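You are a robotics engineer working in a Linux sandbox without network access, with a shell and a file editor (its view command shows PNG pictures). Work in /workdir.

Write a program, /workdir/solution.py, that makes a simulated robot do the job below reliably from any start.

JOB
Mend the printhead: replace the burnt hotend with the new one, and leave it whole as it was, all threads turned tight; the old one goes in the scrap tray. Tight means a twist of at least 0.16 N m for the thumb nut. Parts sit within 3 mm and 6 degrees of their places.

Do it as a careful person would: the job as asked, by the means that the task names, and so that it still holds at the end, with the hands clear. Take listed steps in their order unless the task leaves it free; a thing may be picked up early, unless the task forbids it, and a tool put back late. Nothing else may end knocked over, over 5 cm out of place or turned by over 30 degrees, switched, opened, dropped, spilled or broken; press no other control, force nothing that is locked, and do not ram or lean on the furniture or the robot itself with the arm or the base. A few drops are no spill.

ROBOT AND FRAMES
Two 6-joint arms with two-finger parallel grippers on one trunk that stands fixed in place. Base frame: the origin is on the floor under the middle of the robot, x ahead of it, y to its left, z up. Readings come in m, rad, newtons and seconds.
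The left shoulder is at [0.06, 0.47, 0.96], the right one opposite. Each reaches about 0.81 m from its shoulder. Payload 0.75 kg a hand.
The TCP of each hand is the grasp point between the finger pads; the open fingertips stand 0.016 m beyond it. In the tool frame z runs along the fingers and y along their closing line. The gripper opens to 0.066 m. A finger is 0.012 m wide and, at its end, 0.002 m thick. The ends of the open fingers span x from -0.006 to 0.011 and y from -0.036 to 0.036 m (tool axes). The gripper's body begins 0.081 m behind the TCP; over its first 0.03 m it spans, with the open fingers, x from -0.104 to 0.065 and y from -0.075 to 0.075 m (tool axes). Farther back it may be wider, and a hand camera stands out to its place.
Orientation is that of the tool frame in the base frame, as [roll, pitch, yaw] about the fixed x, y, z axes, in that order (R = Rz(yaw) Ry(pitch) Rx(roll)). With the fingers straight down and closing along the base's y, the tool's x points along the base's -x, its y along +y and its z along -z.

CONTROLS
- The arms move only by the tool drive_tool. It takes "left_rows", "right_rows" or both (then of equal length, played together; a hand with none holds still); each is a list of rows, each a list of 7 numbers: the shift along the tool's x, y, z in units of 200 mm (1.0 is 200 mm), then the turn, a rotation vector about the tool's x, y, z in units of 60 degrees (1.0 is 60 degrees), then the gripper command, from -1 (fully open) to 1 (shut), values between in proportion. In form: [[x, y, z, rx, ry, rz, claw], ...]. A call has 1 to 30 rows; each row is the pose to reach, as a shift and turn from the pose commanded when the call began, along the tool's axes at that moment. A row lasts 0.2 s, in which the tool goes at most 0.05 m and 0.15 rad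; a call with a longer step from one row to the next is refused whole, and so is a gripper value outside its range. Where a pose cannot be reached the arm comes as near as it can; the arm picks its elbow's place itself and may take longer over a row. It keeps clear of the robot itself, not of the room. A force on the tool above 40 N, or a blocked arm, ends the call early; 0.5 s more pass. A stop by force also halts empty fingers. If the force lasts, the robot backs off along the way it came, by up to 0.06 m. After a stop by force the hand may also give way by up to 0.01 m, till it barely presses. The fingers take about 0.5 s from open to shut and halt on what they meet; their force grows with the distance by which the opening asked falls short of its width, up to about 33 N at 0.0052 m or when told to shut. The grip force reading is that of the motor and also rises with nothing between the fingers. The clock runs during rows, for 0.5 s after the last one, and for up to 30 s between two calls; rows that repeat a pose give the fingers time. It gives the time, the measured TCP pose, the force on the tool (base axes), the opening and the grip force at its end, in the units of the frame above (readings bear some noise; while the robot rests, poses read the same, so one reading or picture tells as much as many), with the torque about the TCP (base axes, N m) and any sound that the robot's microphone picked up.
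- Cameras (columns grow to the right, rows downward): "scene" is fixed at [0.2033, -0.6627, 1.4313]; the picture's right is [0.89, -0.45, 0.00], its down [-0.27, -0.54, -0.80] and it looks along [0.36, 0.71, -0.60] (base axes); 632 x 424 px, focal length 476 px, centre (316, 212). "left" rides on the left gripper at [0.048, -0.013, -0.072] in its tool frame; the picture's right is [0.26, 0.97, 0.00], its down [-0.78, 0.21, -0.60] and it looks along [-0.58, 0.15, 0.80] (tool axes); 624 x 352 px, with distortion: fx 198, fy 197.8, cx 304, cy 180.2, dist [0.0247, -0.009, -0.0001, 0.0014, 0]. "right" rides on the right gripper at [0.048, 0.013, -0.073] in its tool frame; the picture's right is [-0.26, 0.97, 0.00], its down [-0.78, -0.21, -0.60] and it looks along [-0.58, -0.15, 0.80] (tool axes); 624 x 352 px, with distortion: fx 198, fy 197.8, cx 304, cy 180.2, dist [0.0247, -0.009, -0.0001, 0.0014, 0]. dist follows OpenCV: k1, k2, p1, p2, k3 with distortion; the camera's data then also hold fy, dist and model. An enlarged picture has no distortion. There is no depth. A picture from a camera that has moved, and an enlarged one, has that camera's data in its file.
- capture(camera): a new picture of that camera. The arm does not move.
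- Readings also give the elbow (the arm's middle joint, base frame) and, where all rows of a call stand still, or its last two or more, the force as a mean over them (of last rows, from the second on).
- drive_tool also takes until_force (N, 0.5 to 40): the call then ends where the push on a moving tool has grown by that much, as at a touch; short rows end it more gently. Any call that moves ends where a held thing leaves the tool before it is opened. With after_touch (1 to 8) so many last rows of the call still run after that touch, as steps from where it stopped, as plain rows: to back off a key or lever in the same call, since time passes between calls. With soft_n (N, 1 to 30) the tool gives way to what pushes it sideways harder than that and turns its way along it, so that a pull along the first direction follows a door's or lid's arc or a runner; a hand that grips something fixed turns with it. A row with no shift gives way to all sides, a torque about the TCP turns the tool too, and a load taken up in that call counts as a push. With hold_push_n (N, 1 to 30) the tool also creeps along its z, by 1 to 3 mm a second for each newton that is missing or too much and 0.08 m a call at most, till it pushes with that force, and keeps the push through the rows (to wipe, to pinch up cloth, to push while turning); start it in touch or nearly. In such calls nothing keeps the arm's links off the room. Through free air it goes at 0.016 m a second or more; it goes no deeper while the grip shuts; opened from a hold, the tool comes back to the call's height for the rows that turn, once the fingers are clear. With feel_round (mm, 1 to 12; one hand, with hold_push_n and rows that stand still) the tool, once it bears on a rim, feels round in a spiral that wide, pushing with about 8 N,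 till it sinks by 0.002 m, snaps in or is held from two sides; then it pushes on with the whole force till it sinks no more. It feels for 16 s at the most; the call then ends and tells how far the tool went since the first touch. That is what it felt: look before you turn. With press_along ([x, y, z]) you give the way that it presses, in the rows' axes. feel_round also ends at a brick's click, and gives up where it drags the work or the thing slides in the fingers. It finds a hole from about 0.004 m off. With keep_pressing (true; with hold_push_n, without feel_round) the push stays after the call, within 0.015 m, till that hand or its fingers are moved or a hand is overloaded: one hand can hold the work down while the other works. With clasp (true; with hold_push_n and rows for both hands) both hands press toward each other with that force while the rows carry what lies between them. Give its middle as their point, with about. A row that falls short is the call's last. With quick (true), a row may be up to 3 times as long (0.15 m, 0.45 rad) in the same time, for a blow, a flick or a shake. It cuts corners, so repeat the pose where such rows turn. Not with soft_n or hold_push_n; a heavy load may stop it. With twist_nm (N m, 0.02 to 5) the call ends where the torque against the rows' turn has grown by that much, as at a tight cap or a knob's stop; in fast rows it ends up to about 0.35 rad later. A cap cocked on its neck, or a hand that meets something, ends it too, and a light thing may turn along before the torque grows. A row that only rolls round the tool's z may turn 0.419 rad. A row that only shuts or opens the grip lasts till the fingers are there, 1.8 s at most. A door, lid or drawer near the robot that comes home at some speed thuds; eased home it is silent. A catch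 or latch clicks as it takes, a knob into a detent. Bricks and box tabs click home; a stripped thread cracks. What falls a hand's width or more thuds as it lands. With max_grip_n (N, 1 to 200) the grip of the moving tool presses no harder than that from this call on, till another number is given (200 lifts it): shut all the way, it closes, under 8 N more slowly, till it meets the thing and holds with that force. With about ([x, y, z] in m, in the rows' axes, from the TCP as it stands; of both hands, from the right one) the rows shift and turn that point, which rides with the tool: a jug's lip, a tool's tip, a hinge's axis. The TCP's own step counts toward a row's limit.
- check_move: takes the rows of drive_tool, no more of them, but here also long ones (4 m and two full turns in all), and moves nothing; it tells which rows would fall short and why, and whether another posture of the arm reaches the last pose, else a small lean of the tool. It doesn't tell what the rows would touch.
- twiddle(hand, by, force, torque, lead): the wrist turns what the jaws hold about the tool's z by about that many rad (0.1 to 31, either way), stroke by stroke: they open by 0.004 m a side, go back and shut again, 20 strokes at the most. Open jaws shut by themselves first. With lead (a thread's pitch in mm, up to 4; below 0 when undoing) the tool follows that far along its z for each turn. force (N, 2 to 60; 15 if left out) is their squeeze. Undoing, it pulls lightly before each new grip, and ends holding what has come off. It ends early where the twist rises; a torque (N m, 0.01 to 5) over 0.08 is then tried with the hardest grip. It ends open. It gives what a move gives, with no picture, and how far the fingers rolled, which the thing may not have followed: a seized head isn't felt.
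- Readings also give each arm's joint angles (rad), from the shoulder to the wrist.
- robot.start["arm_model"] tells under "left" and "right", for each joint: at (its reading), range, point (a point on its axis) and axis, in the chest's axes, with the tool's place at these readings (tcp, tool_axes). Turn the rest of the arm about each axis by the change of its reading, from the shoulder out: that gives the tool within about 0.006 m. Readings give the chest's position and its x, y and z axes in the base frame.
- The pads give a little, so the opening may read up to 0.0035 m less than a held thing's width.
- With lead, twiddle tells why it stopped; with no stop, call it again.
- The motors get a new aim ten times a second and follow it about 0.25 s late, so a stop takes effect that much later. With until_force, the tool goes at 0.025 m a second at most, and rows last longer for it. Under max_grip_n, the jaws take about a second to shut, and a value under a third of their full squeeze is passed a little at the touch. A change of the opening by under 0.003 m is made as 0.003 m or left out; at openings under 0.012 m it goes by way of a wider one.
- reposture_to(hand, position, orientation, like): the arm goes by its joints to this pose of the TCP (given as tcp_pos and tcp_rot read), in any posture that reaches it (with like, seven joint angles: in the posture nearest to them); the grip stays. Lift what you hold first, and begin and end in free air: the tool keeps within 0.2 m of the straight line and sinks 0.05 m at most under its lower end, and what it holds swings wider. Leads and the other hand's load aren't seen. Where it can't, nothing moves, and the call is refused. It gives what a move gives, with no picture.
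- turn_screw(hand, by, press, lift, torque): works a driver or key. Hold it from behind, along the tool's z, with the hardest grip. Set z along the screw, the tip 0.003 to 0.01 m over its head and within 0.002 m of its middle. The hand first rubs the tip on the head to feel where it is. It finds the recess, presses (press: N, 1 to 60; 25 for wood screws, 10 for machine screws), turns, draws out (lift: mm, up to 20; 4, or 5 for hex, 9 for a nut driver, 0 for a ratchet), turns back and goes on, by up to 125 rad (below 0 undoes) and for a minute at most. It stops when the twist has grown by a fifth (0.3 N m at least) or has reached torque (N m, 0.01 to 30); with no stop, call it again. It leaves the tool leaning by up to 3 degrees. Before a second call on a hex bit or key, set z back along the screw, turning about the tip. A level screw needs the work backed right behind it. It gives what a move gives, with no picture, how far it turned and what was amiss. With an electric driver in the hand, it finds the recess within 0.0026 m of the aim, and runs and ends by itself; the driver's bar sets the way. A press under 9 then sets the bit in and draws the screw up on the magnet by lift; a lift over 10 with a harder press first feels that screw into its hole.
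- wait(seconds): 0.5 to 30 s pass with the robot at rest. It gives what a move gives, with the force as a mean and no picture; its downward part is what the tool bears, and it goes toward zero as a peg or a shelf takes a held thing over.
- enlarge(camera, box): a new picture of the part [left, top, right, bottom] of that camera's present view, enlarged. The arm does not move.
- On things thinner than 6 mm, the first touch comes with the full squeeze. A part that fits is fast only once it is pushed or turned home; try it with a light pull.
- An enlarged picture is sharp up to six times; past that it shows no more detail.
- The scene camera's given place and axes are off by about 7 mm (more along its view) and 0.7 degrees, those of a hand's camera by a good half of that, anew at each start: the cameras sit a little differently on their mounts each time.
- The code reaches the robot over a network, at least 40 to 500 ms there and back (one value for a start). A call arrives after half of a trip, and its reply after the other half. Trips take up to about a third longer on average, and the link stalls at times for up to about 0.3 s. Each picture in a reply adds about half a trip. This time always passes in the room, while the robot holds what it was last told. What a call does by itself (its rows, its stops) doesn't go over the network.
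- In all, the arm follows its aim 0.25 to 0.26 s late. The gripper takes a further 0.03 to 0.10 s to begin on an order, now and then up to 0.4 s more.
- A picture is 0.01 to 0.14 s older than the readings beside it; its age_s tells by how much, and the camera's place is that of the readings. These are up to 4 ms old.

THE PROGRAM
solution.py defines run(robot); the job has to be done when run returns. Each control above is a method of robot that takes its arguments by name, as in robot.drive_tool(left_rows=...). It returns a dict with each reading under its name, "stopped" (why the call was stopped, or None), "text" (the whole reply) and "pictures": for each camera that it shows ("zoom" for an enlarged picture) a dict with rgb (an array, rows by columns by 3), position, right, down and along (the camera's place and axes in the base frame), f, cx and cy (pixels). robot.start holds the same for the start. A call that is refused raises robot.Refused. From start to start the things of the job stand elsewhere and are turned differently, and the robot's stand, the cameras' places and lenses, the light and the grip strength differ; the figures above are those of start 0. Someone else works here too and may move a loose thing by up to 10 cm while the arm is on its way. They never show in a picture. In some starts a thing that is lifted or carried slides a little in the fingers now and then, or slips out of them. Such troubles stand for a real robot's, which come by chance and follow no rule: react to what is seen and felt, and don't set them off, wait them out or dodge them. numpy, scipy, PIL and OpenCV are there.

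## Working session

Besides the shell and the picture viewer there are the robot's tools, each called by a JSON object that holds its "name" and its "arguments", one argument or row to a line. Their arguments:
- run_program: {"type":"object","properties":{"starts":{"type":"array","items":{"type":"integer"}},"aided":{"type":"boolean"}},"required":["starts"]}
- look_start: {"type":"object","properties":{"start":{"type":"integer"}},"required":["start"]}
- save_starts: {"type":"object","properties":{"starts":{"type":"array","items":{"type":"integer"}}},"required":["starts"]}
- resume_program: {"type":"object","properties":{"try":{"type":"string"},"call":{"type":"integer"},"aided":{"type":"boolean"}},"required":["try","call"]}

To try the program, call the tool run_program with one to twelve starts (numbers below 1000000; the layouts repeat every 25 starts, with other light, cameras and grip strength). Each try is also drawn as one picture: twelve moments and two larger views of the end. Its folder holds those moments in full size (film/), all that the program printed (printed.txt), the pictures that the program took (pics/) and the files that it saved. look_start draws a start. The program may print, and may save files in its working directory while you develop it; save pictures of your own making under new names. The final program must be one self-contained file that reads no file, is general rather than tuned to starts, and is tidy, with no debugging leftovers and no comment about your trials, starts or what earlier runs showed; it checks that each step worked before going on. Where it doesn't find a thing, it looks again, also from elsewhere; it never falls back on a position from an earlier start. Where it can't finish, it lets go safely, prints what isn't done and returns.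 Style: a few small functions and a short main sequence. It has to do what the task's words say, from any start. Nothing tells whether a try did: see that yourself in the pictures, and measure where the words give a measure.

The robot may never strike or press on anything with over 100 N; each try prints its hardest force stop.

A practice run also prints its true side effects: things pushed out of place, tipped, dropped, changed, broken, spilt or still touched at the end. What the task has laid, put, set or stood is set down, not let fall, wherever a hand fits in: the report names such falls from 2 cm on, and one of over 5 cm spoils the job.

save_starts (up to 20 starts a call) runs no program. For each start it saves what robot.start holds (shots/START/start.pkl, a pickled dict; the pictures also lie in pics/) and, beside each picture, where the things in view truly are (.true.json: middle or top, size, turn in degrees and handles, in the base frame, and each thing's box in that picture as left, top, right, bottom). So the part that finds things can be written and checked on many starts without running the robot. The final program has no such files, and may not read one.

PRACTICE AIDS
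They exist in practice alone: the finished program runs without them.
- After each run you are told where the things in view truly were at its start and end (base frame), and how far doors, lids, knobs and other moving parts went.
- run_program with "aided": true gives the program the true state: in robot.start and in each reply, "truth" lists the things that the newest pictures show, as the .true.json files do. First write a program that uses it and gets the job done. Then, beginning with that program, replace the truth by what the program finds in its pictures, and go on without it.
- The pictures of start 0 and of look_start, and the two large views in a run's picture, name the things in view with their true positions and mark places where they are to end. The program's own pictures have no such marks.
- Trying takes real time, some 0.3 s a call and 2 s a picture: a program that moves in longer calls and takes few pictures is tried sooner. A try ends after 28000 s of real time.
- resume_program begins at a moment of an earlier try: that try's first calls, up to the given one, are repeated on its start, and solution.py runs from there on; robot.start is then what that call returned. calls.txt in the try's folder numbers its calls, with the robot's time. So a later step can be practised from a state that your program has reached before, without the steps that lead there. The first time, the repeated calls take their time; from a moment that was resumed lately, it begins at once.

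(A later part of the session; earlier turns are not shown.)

```bash
cd /workdir && wc -l src/*.py && cat src/hand.py
```

```text
   256 src/bench.py
     2 src/cfg.py
    70 src/dev.py
   194 src/devrun.py
    93 src/est.py
   328 src/hand.py
   524 src/job.py
   111 src/parts.py
   322 src/vis.py
    24 src/x1.py
    32 src/x10.py
    35 src/x11.py
    36 src/x12.py
    23 src/x13.py
    26 src/x14.py
    25 src/x15.py
    23 src/x2.py
    27 src/x3.py
    16 src/x4.py
    25 src/x5.py
    37 src/x6.py
    34 src/x7.py
    41 src/x8.py
    33 src/x9.py
  2337 total


# ---------------------------------------------------------------- moving a hand

class Trouble(Exception):
    """A step did not work."""


class Stopped(Trouble):
    """The controller ended a move early."""


def pointing(azimuth, tilt=0.0):
    """Tool axes with the fingers down, leaning by tilt towards the azimuth in which the camera looks."""
    return rot((0, 0, azimuth)) @ rot((0, -tilt, 0)) @ np.diag([-1.0, 1, -1])


class Hand:
    """One arm with its gripper and camera. Poses are true ones, as far as the belief knows them."""

    PLAY = np.array([3.5, 21, 7, 4, 6, 5]) * 1e-3      # a moving joint trails its aim by this much, rad
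    SAG = np.array([0, -15, 4, 0, -3, 0]) * 1e-3
    WANDER = 2.5e-3                                     # joint error that changes with posture, rad
    LEAST = np.array([-9, -9, 0.33, -9, 0.08, -9])      # keeps elbow and wrist from going straight
    SLACK = np.array([10, 2, 15, 60, 14, 20]) * 1e-2    # a plan keeps this far from the joints' ends
    STIFFNESS = np.array([175, 175, 175, 45, 45, 45])   # N m per rad
    HOVER = 0.01                                        # rad of the shoulder joint, about 5 mm
    STROKE = 0.066

    def __init__(self, robot, side, belief):
        self.robot, self.side, self.belief = robot, side, belief
        self.chain = Chain(robot.start['arm_model'][side], np.array(robot.start['chest position']))
        self.offset, self.wander, self.mount = [(side, k) for k in ('offset', 'wander', 'mount')]
        camera = robot.start['pictures'][side]
        self.lens = Picture(camera)
        self.q, self.claw, self.held, self.held_at, self.snapped = self.chain.q0, -1.0, None, None, False
        self.skew = np.zeros(6)                         # from the tool's pose as read to that in the pictures' data
        belief.set(self.offset, np.zeros(6), np.diag(np.array([10, 20, 20, 40, 40, 50]) * 1e-3) ** 2)
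        belief.set(self.wander, np.zeros(6), np.eye(6) * self.WANDER ** 2)
        self.read(robot.start)
        self.given_mount = inv(self.chain.forward(self.q)[0]) @ self.lens.given
        belief.set(self.mount, self.given_mount, spread(4, 0.4))
        self.sag, self.play, self.aim = self.SAG.copy(), self.PLAY.copy(), self.q.copy()

    def read(self, reply):
        self.reply = reply
        self.snapped |= 'snap' in reply.get('text', '')
        self.opening = reply[self.side + '_opening']
        self.reading = pose(reply[self.side + '_tcp_pos'], Rotation.from_euler('xyz', reply[self.side + '_tcp_rot']).as_matrix())
        self.note(moved(self.reading, self.skew), np.array(reply[self.side + '_joint angles'])[self.chain.index])

    def note(self, reading, near):
        q = self.chain.inverse(reading, near)
        q = near if q is None else q
        travel = np.abs(q - self.q)
        keep = np.exp(-travel / 0.1)
        self.belief.value[self.wander] = self.belief[self.wander] * keep
        self.belief.fade(self.wander, keep, np.diag(self.WANDER ** 2 * (1 - keep ** 2) + 6e-4 ** 2))
        self.belief.loosen(self.offset, np.diag(travel * [1, 1, 1, 1, 1, 0.02]) * 3e-3 ** 2)
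        self.q = q

    @property
    def error(self):
        return self.belief[self.offset] + self.belief[self.wander]

    @property
    def tool(self):
        return self.chain.forward(self.q + self.error)[0]

    @property
    def camera(self):
        return self.tool @ self.belief[self.mount]

    @property
    def grip(self):
        """Pose of the held thing in the tool's frame."""
        return self.belief[self.mount] @ self.held_at

    @property
    def load(self):
        return self.tool @ self.grip

    def joints_for(self, T, slack=0.0):
        """Motor angles, elbow up and within their ranges, that put the tool at T; else None."""
        wrist = apply(T, (0, 0, -0.2)) - self.chain.point[1]
        if norm(wrist) > 0.605:
            return None
        q = np.array([np.arctan2(wrist[1], wrist[0]) * self.chain.axis[0, 2], 0.6, 1.1, 0, 1.2, 0])
        q[5] = rotvec(self.chain.forward(q)[0][:3, :3].T @ T[:3, :3])[2] * self.roll_sense
        q = self.chain.inverse(T, q)
        if q is None:
            return None
        if np.sin(q[4]) < 0:
            q = q * [1, 1, 1, 1, -1, 1] + [0, 0, 0, np.pi, 0, np.pi]
        q = (q - self.error + np.pi) % (2 * np.pi) - np.pi
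        low, high = self.chain.limits.T
        return q if np.all((q > np.maximum(low, self.LEAST) + slack) & (q < high - 0.005 - slack)) else None

    def reaches(self, T):
        return self.joints_for(T, self.SLACK) is not None

    @property
    def roll_sense(self):
        return np.sign(self.chain.axis[5] @ self.chain.tool[:3, 2])

    def send(self, aims, **options):
        """Drive through a list of joint aims, in steps that the controller allows."""
        path, last = [], self.chain.forward(self.aim)[0]
        for a, b in zip([self.aim, *aims], aims):
            T = self.chain.forward(b)[0]
            d = gap(last, T)
            n = int(max(norm(d[:3]) / 0.045, norm(d[3:]) / 0.14)) + 1
            path += [a + (b - a) * k / n for k in range(1, n + 1)]
            last = T
        while path:
            origin, rows = inv(self.chain.forward(self.aim)[0]), []
            for q in path[:30]:
                D = origin @ self.chain.forward(q)[0]
                if rows and (np.abs(q - self.aim).max() > 2.6):
                    break
                rows.append([*map(float, D[:3, 3] / 0.2), *map(float, rotvec(D[:3, :3]) / (60 * DEG)), self.claw])
            self.aim, path = path[len(rows) - 1], path[len(rows):]
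            self.drive(rows, **options)

    def drive(self, rows, **options):
        try:
            self.read(self.robot.drive_tool(**{self.side + '_rows': rows}, **options))
        except self.robot.Refused as refusal:
            self.aim = self.q.copy()
            raise Trouble(refusal) from None
        stopped = self.reply['stopped'] or ('out of reach' in self.reply['text'] and 'out of reach')
        if stopped:
            self.aim = self.q.copy()
            raise Stopped(stopped)

    def roll(self, to, step=0.41, **options):
        """Set the fingers, then turn the last joint alone to this angle."""
        turn, arm = (to - self.aim[5]) * self.roll_sense, self.aim[:5]
        self.aim = np.r_[arm, to]
        try:
            self.drive([[0, 0, 0, 0, 0, float(a / (60 * DEG)), self.claw]
                        for a in np.linspace(0, turn, int(abs(turn) / step) + 2)], **options)
        finally:
            self.aim = np.r_[arm, self.aim[5]]

    def follow(self, joints, free=True):
        """Run through motor angles, taking up each joint's play on the way and easing it at the end."""
        at, ways, way = self.q.copy(), [], np.zeros(6)
        for q in joints:
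            go = np.abs(q - at) > 3e-4
            way, at = np.where(go, np.sign(q - at), way), np.where(go, q, at)
            ways.append(way)
        aims = [q + self.sag + w * self.play for q, w in zip([self.q, *joints], [ways[0], *ways])]
        start = self.q
        self.send(aims + [aims[-1]] * 2 + [joints[-1] + self.sag])
        if free:
            short = np.clip(joints[-1] - self.q, -0.015, 0.015) * np.abs(way)
            far = np.abs(joints[-1] - start) > 0.05
            self.sag += short * np.where(far, 0.5, 0.25)
            self.play = np.clip(self.play + 0.12 * short * way, 0.4 * self.PLAY, 1.4 * self.PLAY)

    def move(self, *targets, pace=0.03, free=True, dodge=lambda T: T):
        """Take the tool along straight lines through the targets, pace metres a row; dodge may bend the way."""
        joints, q0, T0 = [], self.q, self.tool
        for T in targets:
            q1 = self.joints_for(T)
            if q1 is None:
                raise Trouble(f'the {self.side} hand cannot reach {np.round(T[:3, 3], 3)}')
            d = gap(T0, T)
            n = int(max(norm(d[:3]) / pace, norm(d[3:]) / 0.13, abs(q1[5] - q0[5]) / 0.13)) + 1
            for t in np.arange(1, n + 1) / n:
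                q = q0 + (q1 - q0) * t + self.error
                on_line = pose(T0[:3, 3] + d[:3] * t, self.chain.forward(q)[0][:3, :3])
                line = self.chain.inverse(dodge(on_line) if norm(d[:2]) > 5 * MM or norm(d[3:]) > 0.1 else on_line, q)
                joints.append((q if line is None else line) - self.error)
            q0, T0 = q1, T
        self.follow(joints, free)

    def steps_to(self, T, point):
        """Joint steps that take a point of the tool to where it is in T, and how each joint shifts that point.

        The jerky wrist joints rest if they can."""
        q = self.joints_for(T)
        step = np.zeros(6) if q is None else q - self.q
        step[3:] *= np.abs(step[3:]) > (0.015, 0.02, 0.007)
        F, J = self.chain.forward(self.q + self.error)
        J = (lever(F[:3, :3] @ point) @ J)[:3]
        step[:3] = np.linalg.solve(J[:, :3], apply(T, point) - apply(F, point) - J[:, 3:] @ step[3:])
        return step, J

    def trim(self, T, within):
        """Correct small misses of T at the fingertips; the longer that takes, the more is let pass."""
        for count in range(9):
            step, J = self.steps_to(T, (0, 0, TIP))
            if norm(J @ step * [1, 1, 0.5]) < within + 0.25 * MM * count and (count > 2 or not step[3:].any()):
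                return
            self.follow([self.q + step])

    def line_up(self, T, point):
        """Hover so that a dip of the shoulder joint alone takes a point of the tool to where it is in T."""
        for count in range(11):
            step, J = self.steps_to(T, point)
            step[1] = 0 if self.HOVER / 2 < step[1] < 2.5 * self.HOVER else step[1] - self.HOVER
            sideways = norm((J - np.outer(J[:, 1], J[2] / J[2, 1])).T) * np.abs(step)
            if norm(sideways) < (0.5 + 0.06 * count) * MM and not step[1] and not step[3:].any():
                return True
            step[:3] *= (sideways[:3] > 0.25 * MM) | (np.arange(3) == 1)
            self.follow([self.q + step])
        return False

    def dip(self, T, point, depth):
        """Lower the point this far below its place in T, by the shoulder joint alone; gives how deep it got."""
        step, J = self.steps_to(T, point)
        rest, down = self.aim, np.eye(6)[1]
        start = self.q[1] + self.sag[1] + self.play[1] - rest[1]
        self.send([rest + down * (start + (step[1] - depth / J[2, 1]) * t) for t in (0, 0.35, 0.7, 1, 1)])
        return (apply(T, point) - apply(self.tool, point))[2]

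    def bearing(self, force):
        """What has to be added to the aims for the tool to bear straight down with this force."""
        return -force * self.chain.forward(self.q)[1][2] / self.STIFFNESS

    def jiggle(self):
        """Bear down lightly and wobble, so that a part that has caught on its guides slips in."""
        base = self.q + self.sag + self.bearing(5) + (0, self.play[1] + 0.006, 0, 0, 0, 0)
        phase = np.arange(16) * 2 * np.pi / 5
        wobble = np.c_[6 * np.sin(phase), 0 * phase, 9 * np.cos(phase), 0 * phase, 0 * phase, 20 * np.sin(1.5 * phase)]
        self.send([*(base + wobble * 1e-3), base])

    def press(self, force):
        """Bear straight down with about this force, then ease off."""
        self.send([self.q + self.sag + self.bearing(force * share) for share in (0.3, 0.6, 0.8, 1, 1, 1, 1, 0.4, 0, 0)])

    def spread_to(self, width):
        """The fingers go to this opening with the next move."""
        self.claw, self.held = float(1 - 2 * min(width, self.STROKE) / self.STROKE), None

    def open(self, width=STROKE):
        self.spread_to(width)
        self.send([self.aim] * 2)

    def shut(self, force=30):
        self.claw = 1.0
        self.send([self.aim] * 2, max_grip_n=force)

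    def hold(self, thing, grasp):
        """Note that the thing is now between the fingers; grasp is the tool's pose in its frame."""
        self.held, self.held_at = thing, inv(grasp @ self.belief[self.mount])

    def grips(self, thing):
        return (thing.width - 5) * MM < self.opening < self.STROKE - 4 * MM

    def shape(self, T, opening=None):
        """The hand's solids with the tool at T."""
        return [(PALM, T)] + [(model, T @ A) for model, A in self.fingers(opening)]

    def rise(self, dz, pace=0.015):
        self.move(raised(self.tool, dz), pace=pace, free=False)

    # ------------------------------------------------------------ its camera

    def photo(self, points=None, margin=12):
        """A picture enlarged round these points of the room, or the whole view."""
        size = self.lens.size
        low, high = np.zeros(2), size
        if points is not None:
            px = np.clip(self.lens.project(apply(inv(self.camera), points)), 0, size)
            low, high = px.min(0) - margin, px.max(0) + margin
        span = size * np.clip(((high - low) / size).max(), 0.22, 1)
        corner = np.clip((low + high - span) / 2, 0, size - span)
        box = [int(v) for v in np.r_[corner, corner + span]]
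        picture = Picture(self.robot.enlarge(camera=self.side, box=box)['pictures']['zoom'])
        tool = picture.given @ inv(self.given_mount)
        self.skew += 0.35 * (gap(self.reading, tool) - self.skew)
        self.note(tool, self.q)
        return picture

    def fingers(self, opening=None):
        return [(model, pose((0, side * (opening or self.opening) / 2, 0))) for side, model in FINGERS.items()]

    def on_plane(self, picture, px, z):
        """Where the rays through these pixels meet the height z."""
        C = self.camera
        rays = picture.ray(px) @ C[:3, :3].T
        return C[:3, 3] + rays * (z - C[2, 3]) / np.minimum(rays[..., 2:], -0.05)

    def in_front(self, load=True):
        """The fingers, and what they hold, as things that hide others from the camera."""
        parts = self.fingers() + ([(self.held.model, self.grip)] if self.held and load else [])
        return [(model, inv(self.belief[self.mount]) @ A, 0.8 * MM) for model, A in parts]

    def effects(self, T, key=None):
        """How the belief's entries shift pose T in the camera's frame; without key, T rides on the tool."""
        F, J = self.chain.forward(self.q + self.error)
        C = self.camera
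        to_camera = both(C[:3, :3].T)
        effects = {self.mount: -to_camera @ lever(T[:3, 3] - C[:3, 3]) @ both(F[:3, :3])}
        if key is not None:
            arm = -to_camera @ lever(T[:3, 3] - F[:3, 3]) @ J
            effects.update({key: to_camera, self.offset: arm, self.wander: arm})
        return effects

    def calibrate(self):
        """Find where the camera sits on the hand, from the outline of the fingertips."""
        picture = self.photo(apply(self.tool, [(8, 40, 16), (8, -40, 16), (-10, 0, -10)] * np.array(MM)), 22)
        effects, prior = self.effects(self.tool), inv(self.belief[self.mount])
        T, cov, match = picture.locate(self.fingers(), prior, self.belief.link(effects)[1], sure=0.97)
        if match > 0.8:
            self.belief.learn(effects, gap(prior, T), cov)
        return match > 0.8

    def check_load(self):
        """Measure how the held thing sits in the fingers."""
        if not self.grips(self.held):
            raise Trouble(f'the {self.held.name} has slipped out')
        model = self.held.model
        picture = self.photo(apply(self.load, model.corners), 18)
        R = both(self.belief[self.mount][:3, :3].T)
        fits = []
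        for shift, turn in [((1.5, 0.4, 1), (0.7, 2, 0.7)), ((5, 1, 4), (2, 10, 2)), ((5, 3, 4), (10, 12, 12))]:
            cov = R @ spread(np.array(shift), np.array(turn)) @ R.T
            T, _, match = picture.locate([(model, pose())], self.held_at, cov, self.in_front(load=False))
            fits.append((match - 0.07 * len(fits), match, T))
            if match > 0.85:
                break
        _, match, T = max(fits, key=lambda fit: fit[0])
        if match > 0.7:
            self.held_at = T
```

```bash
cd /workdir && cat src/job.py
```

```text
# ---------------------------------------------------------------- taking and setting down

def span(thing):
    return Hand.STROKE if thing.turns else 2 * thing.width * MM


def grasp(thing, azimuth=np.pi, tilt=0.0):
    """Tool pose, in the thing's frame, for a grip. Across its length, a hotend is taken corner to corner."""
    across = thing.model is HOTEND and abs(np.sin(azimuth)) > 0.7
    hold = np.array((-8.5, 0, 16) if across else thing.hold, float)
    hold += (6 * np.sin(tilt) * np.cos(azimuth), 6 * np.sin(tilt) * np.sin(azimuth), 4 - 4 * np.cos(tilt))
    return pose(hold * MM, pointing(azimuth, tilt)) @ pose((-PAD if thing.turns or tilt else 0, 0, -TIP))


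def sides(thing):
    """Azimuths, in degrees, from which the thing can be gripped."""
    return (180, 0, 64, 116, 244, 296) if thing.model is HOTEND else range(180, 540, 360 // (thing.turns or 12))


def grasps(thing, T):
    """The grips that the thing allows at pose T, the most upright and square first."""
    options = itertools.product(range(0, max(thing.tumble, 55) + 1, 5), (0, 4, -4, 8, -8, 12, -12), sides(thing))
    grips = [(grasp(thing, (side + skew) * DEG, tilt * DEG), abs(skew) + 20 * (side % 30 > 0) + tilt / 100)
             for tilt, skew, side in options]
    leans = [np.arccos(np.clip(-T[2, :3] @ grip[:3, 2], -1, 1)) / DEG for grip, _ in grips]
    return [grips[k][0] for k in sorted(range(len(grips)), key=lambda k: leans[k] + grips[k][1]) if leans[k] < 57]


def clearance(thing, T, grip):
    """How far the fingertips reach below the top of the thing at pose T."""
    return apply(T, thing.model.corners)[:, 2].max() - apply(T @ grip, (PAD, 0, TIP))[2]


def reach_round(bench, hand, thing, grip):
    """Bring the open fingers down on both sides of the thing."""
    hand.spread_to(span(thing))
    clear = clearance(thing, bench.where(thing), grip)
    bench.travel(hand, raised(bench.where(thing) @ grip, clear + 20 * MM))
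    bench.look(hand, thing)
    hand.move(raised(bench.where(thing) @ grip, clear + 4 * MM), pace=0.012)
    bench.look(hand, thing)
    hand.trim(raised(bench.where(thing) @ grip, clear + 4 * MM), 1.5 * MM)
    hand.move(bench.where(thing) @ grip, pace=0.008)
    hand.trim(bench.where(thing) @ grip, 0.7 * MM)


def pull(hand, lift):
    """Raise the hand by lift, pulling harder if what it holds sits fast."""
    start = hand.tool
    for more in (0, 10, 20, 30):
        hand.move(raised(start, lift + more * MM), pace=0.008, free=False)
        if hand.tool[2, 3] > start[2, 3] + lift - 6 * MM:
            return
    raise Trouble(f'the {hand.held.name} does not come off')


def pick_up(bench, hand, thing, grip):
    """Take the thing and lift it clear of the bench, or of the guides on the stand."""
    reach_round(bench, hand, thing, grip)
    if thing.on_stand is not None and thing in bench.nuts and lift_of(thing) < THREAD + 3 * MM:
        undo(bench, hand, thing)
    hand.shut()
    if not hand.grips(thing):
        raise Trouble(f'the fingers did not close on the {thing.name}')
    T, carrier = bench.where(thing), bench.carrier(thing)
    free = BENCH + thing.rise * MM - T[2, 3] if carrier is bench.stand else 0
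    hand.hold(thing, grip @ pose(apply(inv(T @ grip), hand.tool[:3, 3]) * (1, 0, 1)))
    bench.lose(thing, T)
    pull(hand, max(free, 0) + 10 * MM)
    if carrier is bench.stand:
        bench.nudged(carrier)
        bench.look(hand, carrier)
    hand.check_load()


def set_down(bench, hand, T):
    """Stand the held thing at pose T and let go."""
    thing = hand.held
    bench.travel(hand, raised(T, 8 * MM) @ inv(hand.grip))
    hand.check_load()
    hand.move(raised(T, -1.5 * MM) @ inv(hand.grip), pace=0.005, free=False)
    bench.note(thing, pose((*hand.load[:2, 3], T[2, 3]), T[:3, :3]), 1.5, 2)
    clear = clearance(thing, T, inv(hand.grip))
    hand.open(hand.opening + 14 * MM)
    hand.rise(clear + 20 * MM)
    bench.look(hand, thing)


def first_place(bench, hand, thing, grip, places):
    """The first of the places that the hand can serve with this grip, or None."""
    return next((T for T in places if bench.fits(hand, T @ grip, thing, 10 * MM, bench.tray)), None)


def take_for(bench, hand, thing, places):
    """Pick the thing up with a grip that serves one of the places. False if none does."""
    if hand.held is not thing:
        T = bench.where(thing)
        grip = next((grip for grip in grasps(thing, T) if bench.fits(hand, T @ grip, thing, 3 * MM)
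                     and first_place(bench, hand, thing, grip, places) is not None), None)
        if grip is not None:
            pick_up(bench, hand, thing, grip)
    return hand.held is thing


def ferry(bench, hand, thing, places):
    """Move the thing to one of the places. False if that can't be done."""
    if not take_for(bench, hand, thing, places):
        return False
    T = first_place(bench, hand, thing, inv(hand.grip), places)
    set_down(bench, hand, below(bench, hand) if T is None else T)
    return T is not None


def below(bench, hand):
    """The nearest free place for the held thing as it hangs."""
    near, R = hand.load[:2, 3], hand.load[:3, :3]
    under = pose((*near, bench.mat.level(near) - (hand.held.model.corners @ R[2]).min()), R)
    places = itertools.islice(bench.free_places(hand.held, near, [R]), 200)
    T = first_place(bench, hand, hand.held, inv(hand.grip), places)
    return under if T is None else T


def parking(bench, thing, near, attitudes, clear=0.0, grip=None):
    """Free places, this far clear of the handover, at which the left hand can take the thing again."""
    grip = grasp(thing) if grip is None else grip
    places = (T for T in bench.free_places(thing, near, attitudes)
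              if norm(T[:2, 3] - HANDOVER) > clear and bench.fits(bench.left, T @ grip, thing, 14 * MM))
    return list(itertools.islice(places, 20 * len(attitudes)))


def nearer(bench, T, share):
    """The place this share of the way from T to the left shoulder."""
    return (T[:3, 3] + share * (bench.left.chain.point[0] - T[:3, 3]))[:2]


def beside_stand(bench, thing):
    stand = bench.belief[bench.stand]
    return parking(bench, thing, nearer(bench, stand, 0.12), [rot((0, 0, yaw_of(stand)))], 0.15)


def between_hands(bench, thing):
    """Places that both hands reach, with the thing pointing along the right arm."""
    way = HANDOVER - bench.right.chain.point[0][:2]
    return parking(bench, thing, HANDOVER, [rot((0, 0, np.arctan2(way[1], way[0]) + a)) for a in (np.pi, 0)])


def set_right(bench, thing):
    """Stand the thing upright within the left hand's reach, or a quarter turn nearer to that. False if it can't be."""
    T = bench.where(thing)
    side = min(np.multiply(sides(thing), DEG), key=lambda a: T[2, :2] @ (np.cos(a), np.sin(a)))
    for tilt in np.arange(0, np.arccos(min(T[2, 2], 1)) + 45 * DEG, 90 * DEG):
        attitudes = ANY_WAY @ rot(tilt * np.array([-np.sin(side), np.cos(side), 0]))
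        grip = grasp(thing, side, tilt - 40 * DEG) if tilt else None
        if ferry(bench, bench.left, thing, parking(bench, thing, nearer(bench, T, 0.3), attitudes, grip=grip)):
            return True
    return False


def make_way(bench, hand):
    """Take a hand back to its own side of the bench."""
    bench.face(hand, np.r_[Bench.LOOKOUTS[hand.side][0], BENCH], 0.32)


def rake(bench, hand, thing, away=None):
    """With the shut fingertips on its top, drag a thing some way from a point, or else towards the shoulder."""
    def touch(tilt, dz):
        spot = apply(bench.where(thing), np.array(thing.patch) * MM)
        spot[2] = max(spot[2], min(apply(bench.where(thing), thing.model.corners)[:, 2].max(), spot[2] + 8 * MM)) + dz
        x, y, _ = spot - hand.chain.point[0]
        return pose(spot, pointing(np.arctan2(y, x), tilt)) @ planar(0, 0, 0, np.pi / 2) @ pose((-PAD, 0, -TIP))

    tilt = next((a for a in np.arange(0, 60, 5) * DEG if hand.reaches(touch(a, 30 * MM))), 60 * DEG)
    hand.spread_to(20 * MM)
    bench.travel(hand, touch(tilt, 30 * MM))
    bench.look(hand, thing)
    hand.spread_to(0)
    hand.move(touch(tilt, 8 * MM), pace=0.008)
    hand.trim(touch(tilt, 8 * MM), 2 * MM)
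    start = touch(tilt, -12 * MM)
    way = (hand.chain.point[0] - start[:3, 3] if away is None else start[:3, 3] - away) * (1, 1, 0)
    end = pose(way / norm(way) * RAKE) @ start
    hand.move(start, end, raised(end, 50 * MM), pace=0.005, free=False)
    hand.open()
    bench.lose(thing, bench.where(thing))
    bench.find(hand, thing)


def reach_stand(bench):
    """Find the stand and, if it has been put too far off, draw it in till the hand can work upright on it."""
    hand = bench.left
    if not bench.stand.known:
        bench.find(hand, bench.stand)
    for _ in range(6):
        if all(hand.reaches(raised(bench.belief[bench.stand] @ nut.home @ grasp(nut), 25 * MM)) for nut in bench.nuts):
            return
        if hand.held:
            ferry(bench, hand, hand.held, beside_stand(bench, hand.held))
        rake(bench, hand, bench.stand)


def trace(bench, thing):
    """See to it that the left hand knows where a thing is."""
    hand = bench.left
    reach_stand(bench)
    if hand.held is thing or bench.carrier(thing).known:
        return
    if bench.astray(thing):
        picture = bench.revisit(hand, bench.stand, 0.18)
        thing.on_stand = bench.inspect(hand, picture, thing, thing.home, spread(np.array([1, 1, 4]), 3))
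        if thing.on_stand is not None:
            return
    bench.find(hand, thing, first=3 * (thing.model is HOTEND))


def clear_round(bench, thing):
    """Move one of the loose parts that hem a thing in. False if none can be moved."""
    loose = [t for t in [*bench.covers, bench.new] if t is not thing and t.known and t.on_stand is None]
    return any(ferry(bench, bench.left, t, beside_stand(bench, t)) for t in loose
               if touching([(t.model, bench.where(t))], [(thing.model, bench.where(thing))], 20 * MM))


def pass_across(bench, thing):
    """The right hand moves a thing towards the left one."""
    hand = bench.right
    make_way(bench, bench.left)
    if not hand.held:
        bench.find(hand, thing, first=1)
    if take_for(bench, hand, thing, parking(bench, thing, HANDOVER, ANY_WAY)):
        ferry(bench, hand, thing, parking(bench, thing, HANDOVER, ANY_WAY))
    else:
        rake(bench, hand, thing)
    make_way(bench, hand)
    bench.find(bench.left, thing)


def bring_near(bench, thing):
    """Get a thing to where the left hand can take it from above."""
    hand = bench.left
    for _ in range(8):
        if bench.right.held:
            pass_across(bench, thing)
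        trace(bench, thing)
        T = bench.where(thing)
        if not hand.held and T[2, 2] > 0.8 and bench.fits(hand, T @ grasp(thing), thing, 3 * MM):
            return
        if set_right(bench, thing) or clear_round(bench, thing):
            continue
        if T[1, 3] < 0:
            pass_across(bench, thing)
        else:
            far = norm((T[:3, 3] - hand.chain.point[0])[:2]) > 0.65
            rake(bench, hand, thing, None if far else bench.belief[bench.stand][:3, 3])
    raise Trouble(f'the left hand cannot get hold of the {thing.name}')


# ---------------------------------------------------------------- the thumb nuts

def lift_of(part):
    """How far a part on the stand is above its seat."""
    return part.on_stand[2, 3] - part.home[2, 3]


def regrip(bench, hand, nut, roll):
    """Open the fingers, swing the wrist to this angle and centre it on the nut."""
    hand.spread_to(34 * MM)
    hand.roll(roll)
    azimuth = yaw_of(inv(bench.where(nut)) @ hand.tool) + np.pi
    hand.trim(bench.where(nut) @ grasp(nut, azimuth), 1 * MM)


def stroke(bench, hand, nut, way, **options):
    """One swing of the wrist on the nut: way 1 undoes it, -1 does it up."""
    regrip(bench, hand, nut, -way * SWING)
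    hand.claw = 1.0
    hand.roll(way * SWING, **options)
    if not hand.grips(nut):
        raise Trouble('the fingers lost the thumb nut')
    nut.on_stand = raised(nut.home, np.clip(lift_of(nut) + way * PITCH * SWING / np.pi, 0, THREAD))


def undo(bench, hand, nut):
    """Turn the nut till a light pull lifts it."""
    for count in range(16):
        stroke(bench, hand, nut, 1, max_grip_n=15 if count else 30)
        if lift_of(nut) > THREAD - 0.2 * MM:
            start = hand.tool
            hand.rise(5 * MM)
            if hand.tool[2, 3] - start[2, 3] > 2.5 * MM:
                nut.on_stand = raised(nut.on_stand, hand.tool[2, 3] - start[2, 3])
                return
            hand.move(start, free=False)
    raise Trouble('the thumb nut does not come off')


def wring(bench, hand, nut):
    """Turn on in small steps with the hardest grip; True once the twist shows the nut to be tight."""
    regrip(bench, hand, nut, 0.5)
    bench.nudged(bench.stand)
    bench.look(hand, bench.stand)
    regrip(bench, hand, nut, 0.4)
    hand.shut(200)
    tight = 0
    for _ in range(12):
        hand.roll(hand.aim[5] - 0.05)
        tight += abs(hand.reply[hand.side + '_wrist_torque'][2]) > TWIST
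        if tight == 2:
            return hand.grips(nut)
    return False


def do_up(bench, hand, nut):
    """Run the nut down its stud and tighten it."""
    reach_round(bench, hand, nut, grasp(nut))
    for _ in range(14):
        try:
            stroke(bench, hand, nut, -1, max_grip_n=15, twist_nm=0.08)
        except Stopped:
            if wring(bench, hand, nut):
                return
    raise Trouble('the thumb nut does not get tight')


# ---------------------------------------------------------------- putting parts on

def sight(bench, hand):
    """Measure the held part and the stand; gives how far the part is from its seat."""
    hand.check_load()
    bench.look(hand, bench.stand)
    return (inv(bench.belief[bench.stand] @ hand.held.home) @ hand.load)[:3, 3]


def enter(bench, hand, part, above):
    """Bring the held part's foot into its guides; if it catches on them, lift it and aim anew."""
    entry = (part.rise - part.seat[2]) * MM
    bench.travel(hand, above(entry + 8 * MM))
    miss = sight(bench, hand)
    for _ in range(12):
        if not entry - 2 * MM < miss[2] < entry + 14 * MM or norm(miss[:2]) > 5 * MM:
            hand.move(raised(hand.tool, max(entry + 6 * MM - miss[2], 0)), above(entry + 6 * MM), pace=0.008)
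            sight(bench, hand)
        if hand.line_up(above(entry), hand.grip[:3, 3]):
            if hand.dip(above(entry), hand.grip[:3, 3], 7 * MM) < 3 * MM:
                hand.jiggle()
            bench.nudged(bench.stand, 0.4, 0.3)
        miss = sight(bench, hand)
        if miss[2] < entry - 2 * MM and norm(miss[:2]) < 2.2 * MM:
            return
    raise Trouble(f'the {part.name} does not go on')


def seat(bench, hand, part):
    """Put the held part in its place on the stand."""
    def above(dz):
        return bench.belief[bench.stand] @ pose((0, 0, dz)) @ part.home @ inv(hand.grip)

    rest = THREAD if part in bench.nuts else 0
    hand.snapped = False
    enter(bench, hand, part, above)
    part.on_stand = raised(part.home, rest)
    with contextlib.suppress(Stopped):
        hand.move(above(rest - 2 * MM), pace=0.005, free=False)
        for force in (12, 17, 22, 27, 32):
            if part is bench.duct and not hand.snapped:
                hand.press(force)
    bench.nudged(bench.stand)
    verify(bench, hand, part, rest)
    if part is bench.duct and not hand.snapped:
        part.on_stand = raised(part.home, 3 * MM)
        raise Trouble('the air duct has not snapped in')


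def verify(bench, hand, part, lift):
    """Let go, draw the hand up and see that the part sits in its place, this high over its seat."""
    guess, T = part.on_stand, bench.where(part)
    try:
        hand.open(span(part))
        bench.travel(hand, raised(T @ grasp(part), 40 * MM))
        picture = bench.look(hand, bench.stand)
    finally:
        bench.lose(part, T)
    part.on_stand = bench.inspect(hand, picture, part, guess, spread(np.array([0.4, 0.4, 2]), 1.5))
    if not sits(part, lift):
        raise Trouble(f'the {part.name} does not sit in its place')
    part.on_stand = raised(part.home, lift)


def sits(part, lift):
    if part.on_stand is None:
        return False
    d = gap(part.home, part.on_stand)
    return norm(d[:2]) < 2 * MM and d[2] < lift + 2.2 * MM and norm(d[3:6 if part.turns else 5]) < 4 * DEG


# ---------------------------------------------------------------- the steps

def get_ready(bench):
    """Learn how the cameras sit, and find the stand and the scrap tray."""
    for hand, thing in [(bench.right, bench.tray), (bench.left, bench.stand)]:
        for place in [(0.56, np.sign(hand.chain.point[0][1]) * 0.52), *Bench.LOOKOUTS[hand.side]]:
            if bench.face(hand, np.r_[place, BENCH], 0.28) and hand.calibrate():
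                break
        bench.find(hand, thing)
        for turn in (-0.8, 1.2):
            bench.revisit(hand, thing, 0.22, turn)
        make_way(bench, hand)
    bench.find(bench.left, bench.new, first=3)


def take_off(bench, part):
    """Take a part off the stand and leave it on the bench."""
    hand = bench.left
    trace(bench, part)
    if part.on_stand is not None:
        pick_up(bench, hand, part, grasp(part))
    if hand.held:
        ferry(bench, hand, part, between_hands(bench, part) if part is bench.old else beside_stand(bench, part))


def scrap(bench, old):
    """The right hand lays the burnt hotend in the tray."""
    def places():
        return [bench.belief[bench.tray] @ pose((0, 0, 4 * MM), R) @ pose((7 * MM, 0, 0)) for R in ANY_WAY]

    def in_tray():
        middle = apply(inv(bench.belief[bench.tray]) @ bench.where(old), (-7 * MM, 0, 0))
        return not hand.held and np.abs(middle[:2]).max() < 35 * MM

    hand = bench.right
    make_way(bench, bench.left)
    if not bench.tray.known:
        bench.find(hand, bench.tray)
    if not hand.held:
        bench.find(hand, old, first=1)
    if not in_tray() and take_for(bench, hand, old, places()):
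        bench.revisit(hand, bench.tray, 0.28)
        ferry(bench, hand, old, places())
        bench.revisit(hand, bench.tray, 0.28)
    elif not in_tray():
        make_way(bench, hand)
        bench.find(bench.left, old)
        ferry(bench, bench.left, old, between_hands(bench, old))
    if not in_tray():
        raise Trouble('the burnt hotend is not in the tray')
    make_way(bench, hand)


def put_on(bench, part):
    hand = bench.left
    trace(bench, part)
    if sits(part, THREAD if part in bench.nuts else 0):
        return
    if not hand.held:
        if part.on_stand is None:
            bring_near(bench, part)
        pick_up(bench, hand, part, grasp(part))
    seat(bench, hand, part)


def tighten(bench, nut):
    put_on(bench, nut)
    do_up(bench, bench.left, nut)
    nut.on_stand = nut.home
    verify(bench, bench.left, nut, 0)


def recover(bench, hand):
    """After trouble: note what the fingers have lost, and draw an empty hand up."""
    if hand.held and not hand.grips(hand.held):
        bench.lose(hand.held, hand.load)
        hand.held = None
    if not hand.held and hand.opening > 10 * MM:
        hand.open(hand.opening + 12 * MM)
    if not (hand.held and bench.stand.known) and hand.tool[2, 3] < BENCH + 0.13:
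        hand.rise(BENCH + 0.14 - hand.tool[2, 3])
    if not hand.held:
        hand.open()


def attempt(bench, step, *args):
    """Do a step, beginning it afresh after trouble."""
    for left in range(5, -1, -1):
        try:
            return step(bench, *args)
        except Trouble as trouble:
            for hand in (bench.left, bench.right):
                with contextlib.suppress(Trouble):
                    recover(bench, hand)
            if not left:
                raise
            print(f'Trying again: {trouble}.')


def plan(bench):
    return ([(get_ready,)]
            + [(take_off, part) for part in [*bench.covers, bench.old]] + [(scrap, bench.old)]
            + [(put_on, part) for part in [bench.new, bench.duct, bench.clamp, bench.fan, bench.guard]]
            + [(tighten, nut) for nut in bench.nuts])


def let_go(bench, hand):
    """Set down what a hand still holds, and draw it clear."""
    with contextlib.suppress(Trouble):
        if hand.held:
            set_down(bench, hand, below(bench, hand))
    with contextlib.suppress(Trouble):
        make_way(bench, hand)


def run(robot):
    bench = Bench(robot)
    steps = plan(bench)
    try:
        while steps:
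            attempt(bench, *steps[0])
            del steps[0]
        print('The printhead is mended.')
    except Trouble as trouble:
        print(f'Giving up: {trouble}. Not done:')
        for step, *things in steps:
            print(' ', step.__name__.replace('_', ' '), *(thing.name for thing in things))
    for hand in (bench.left, bench.right):
        let_go(bench, hand)
```

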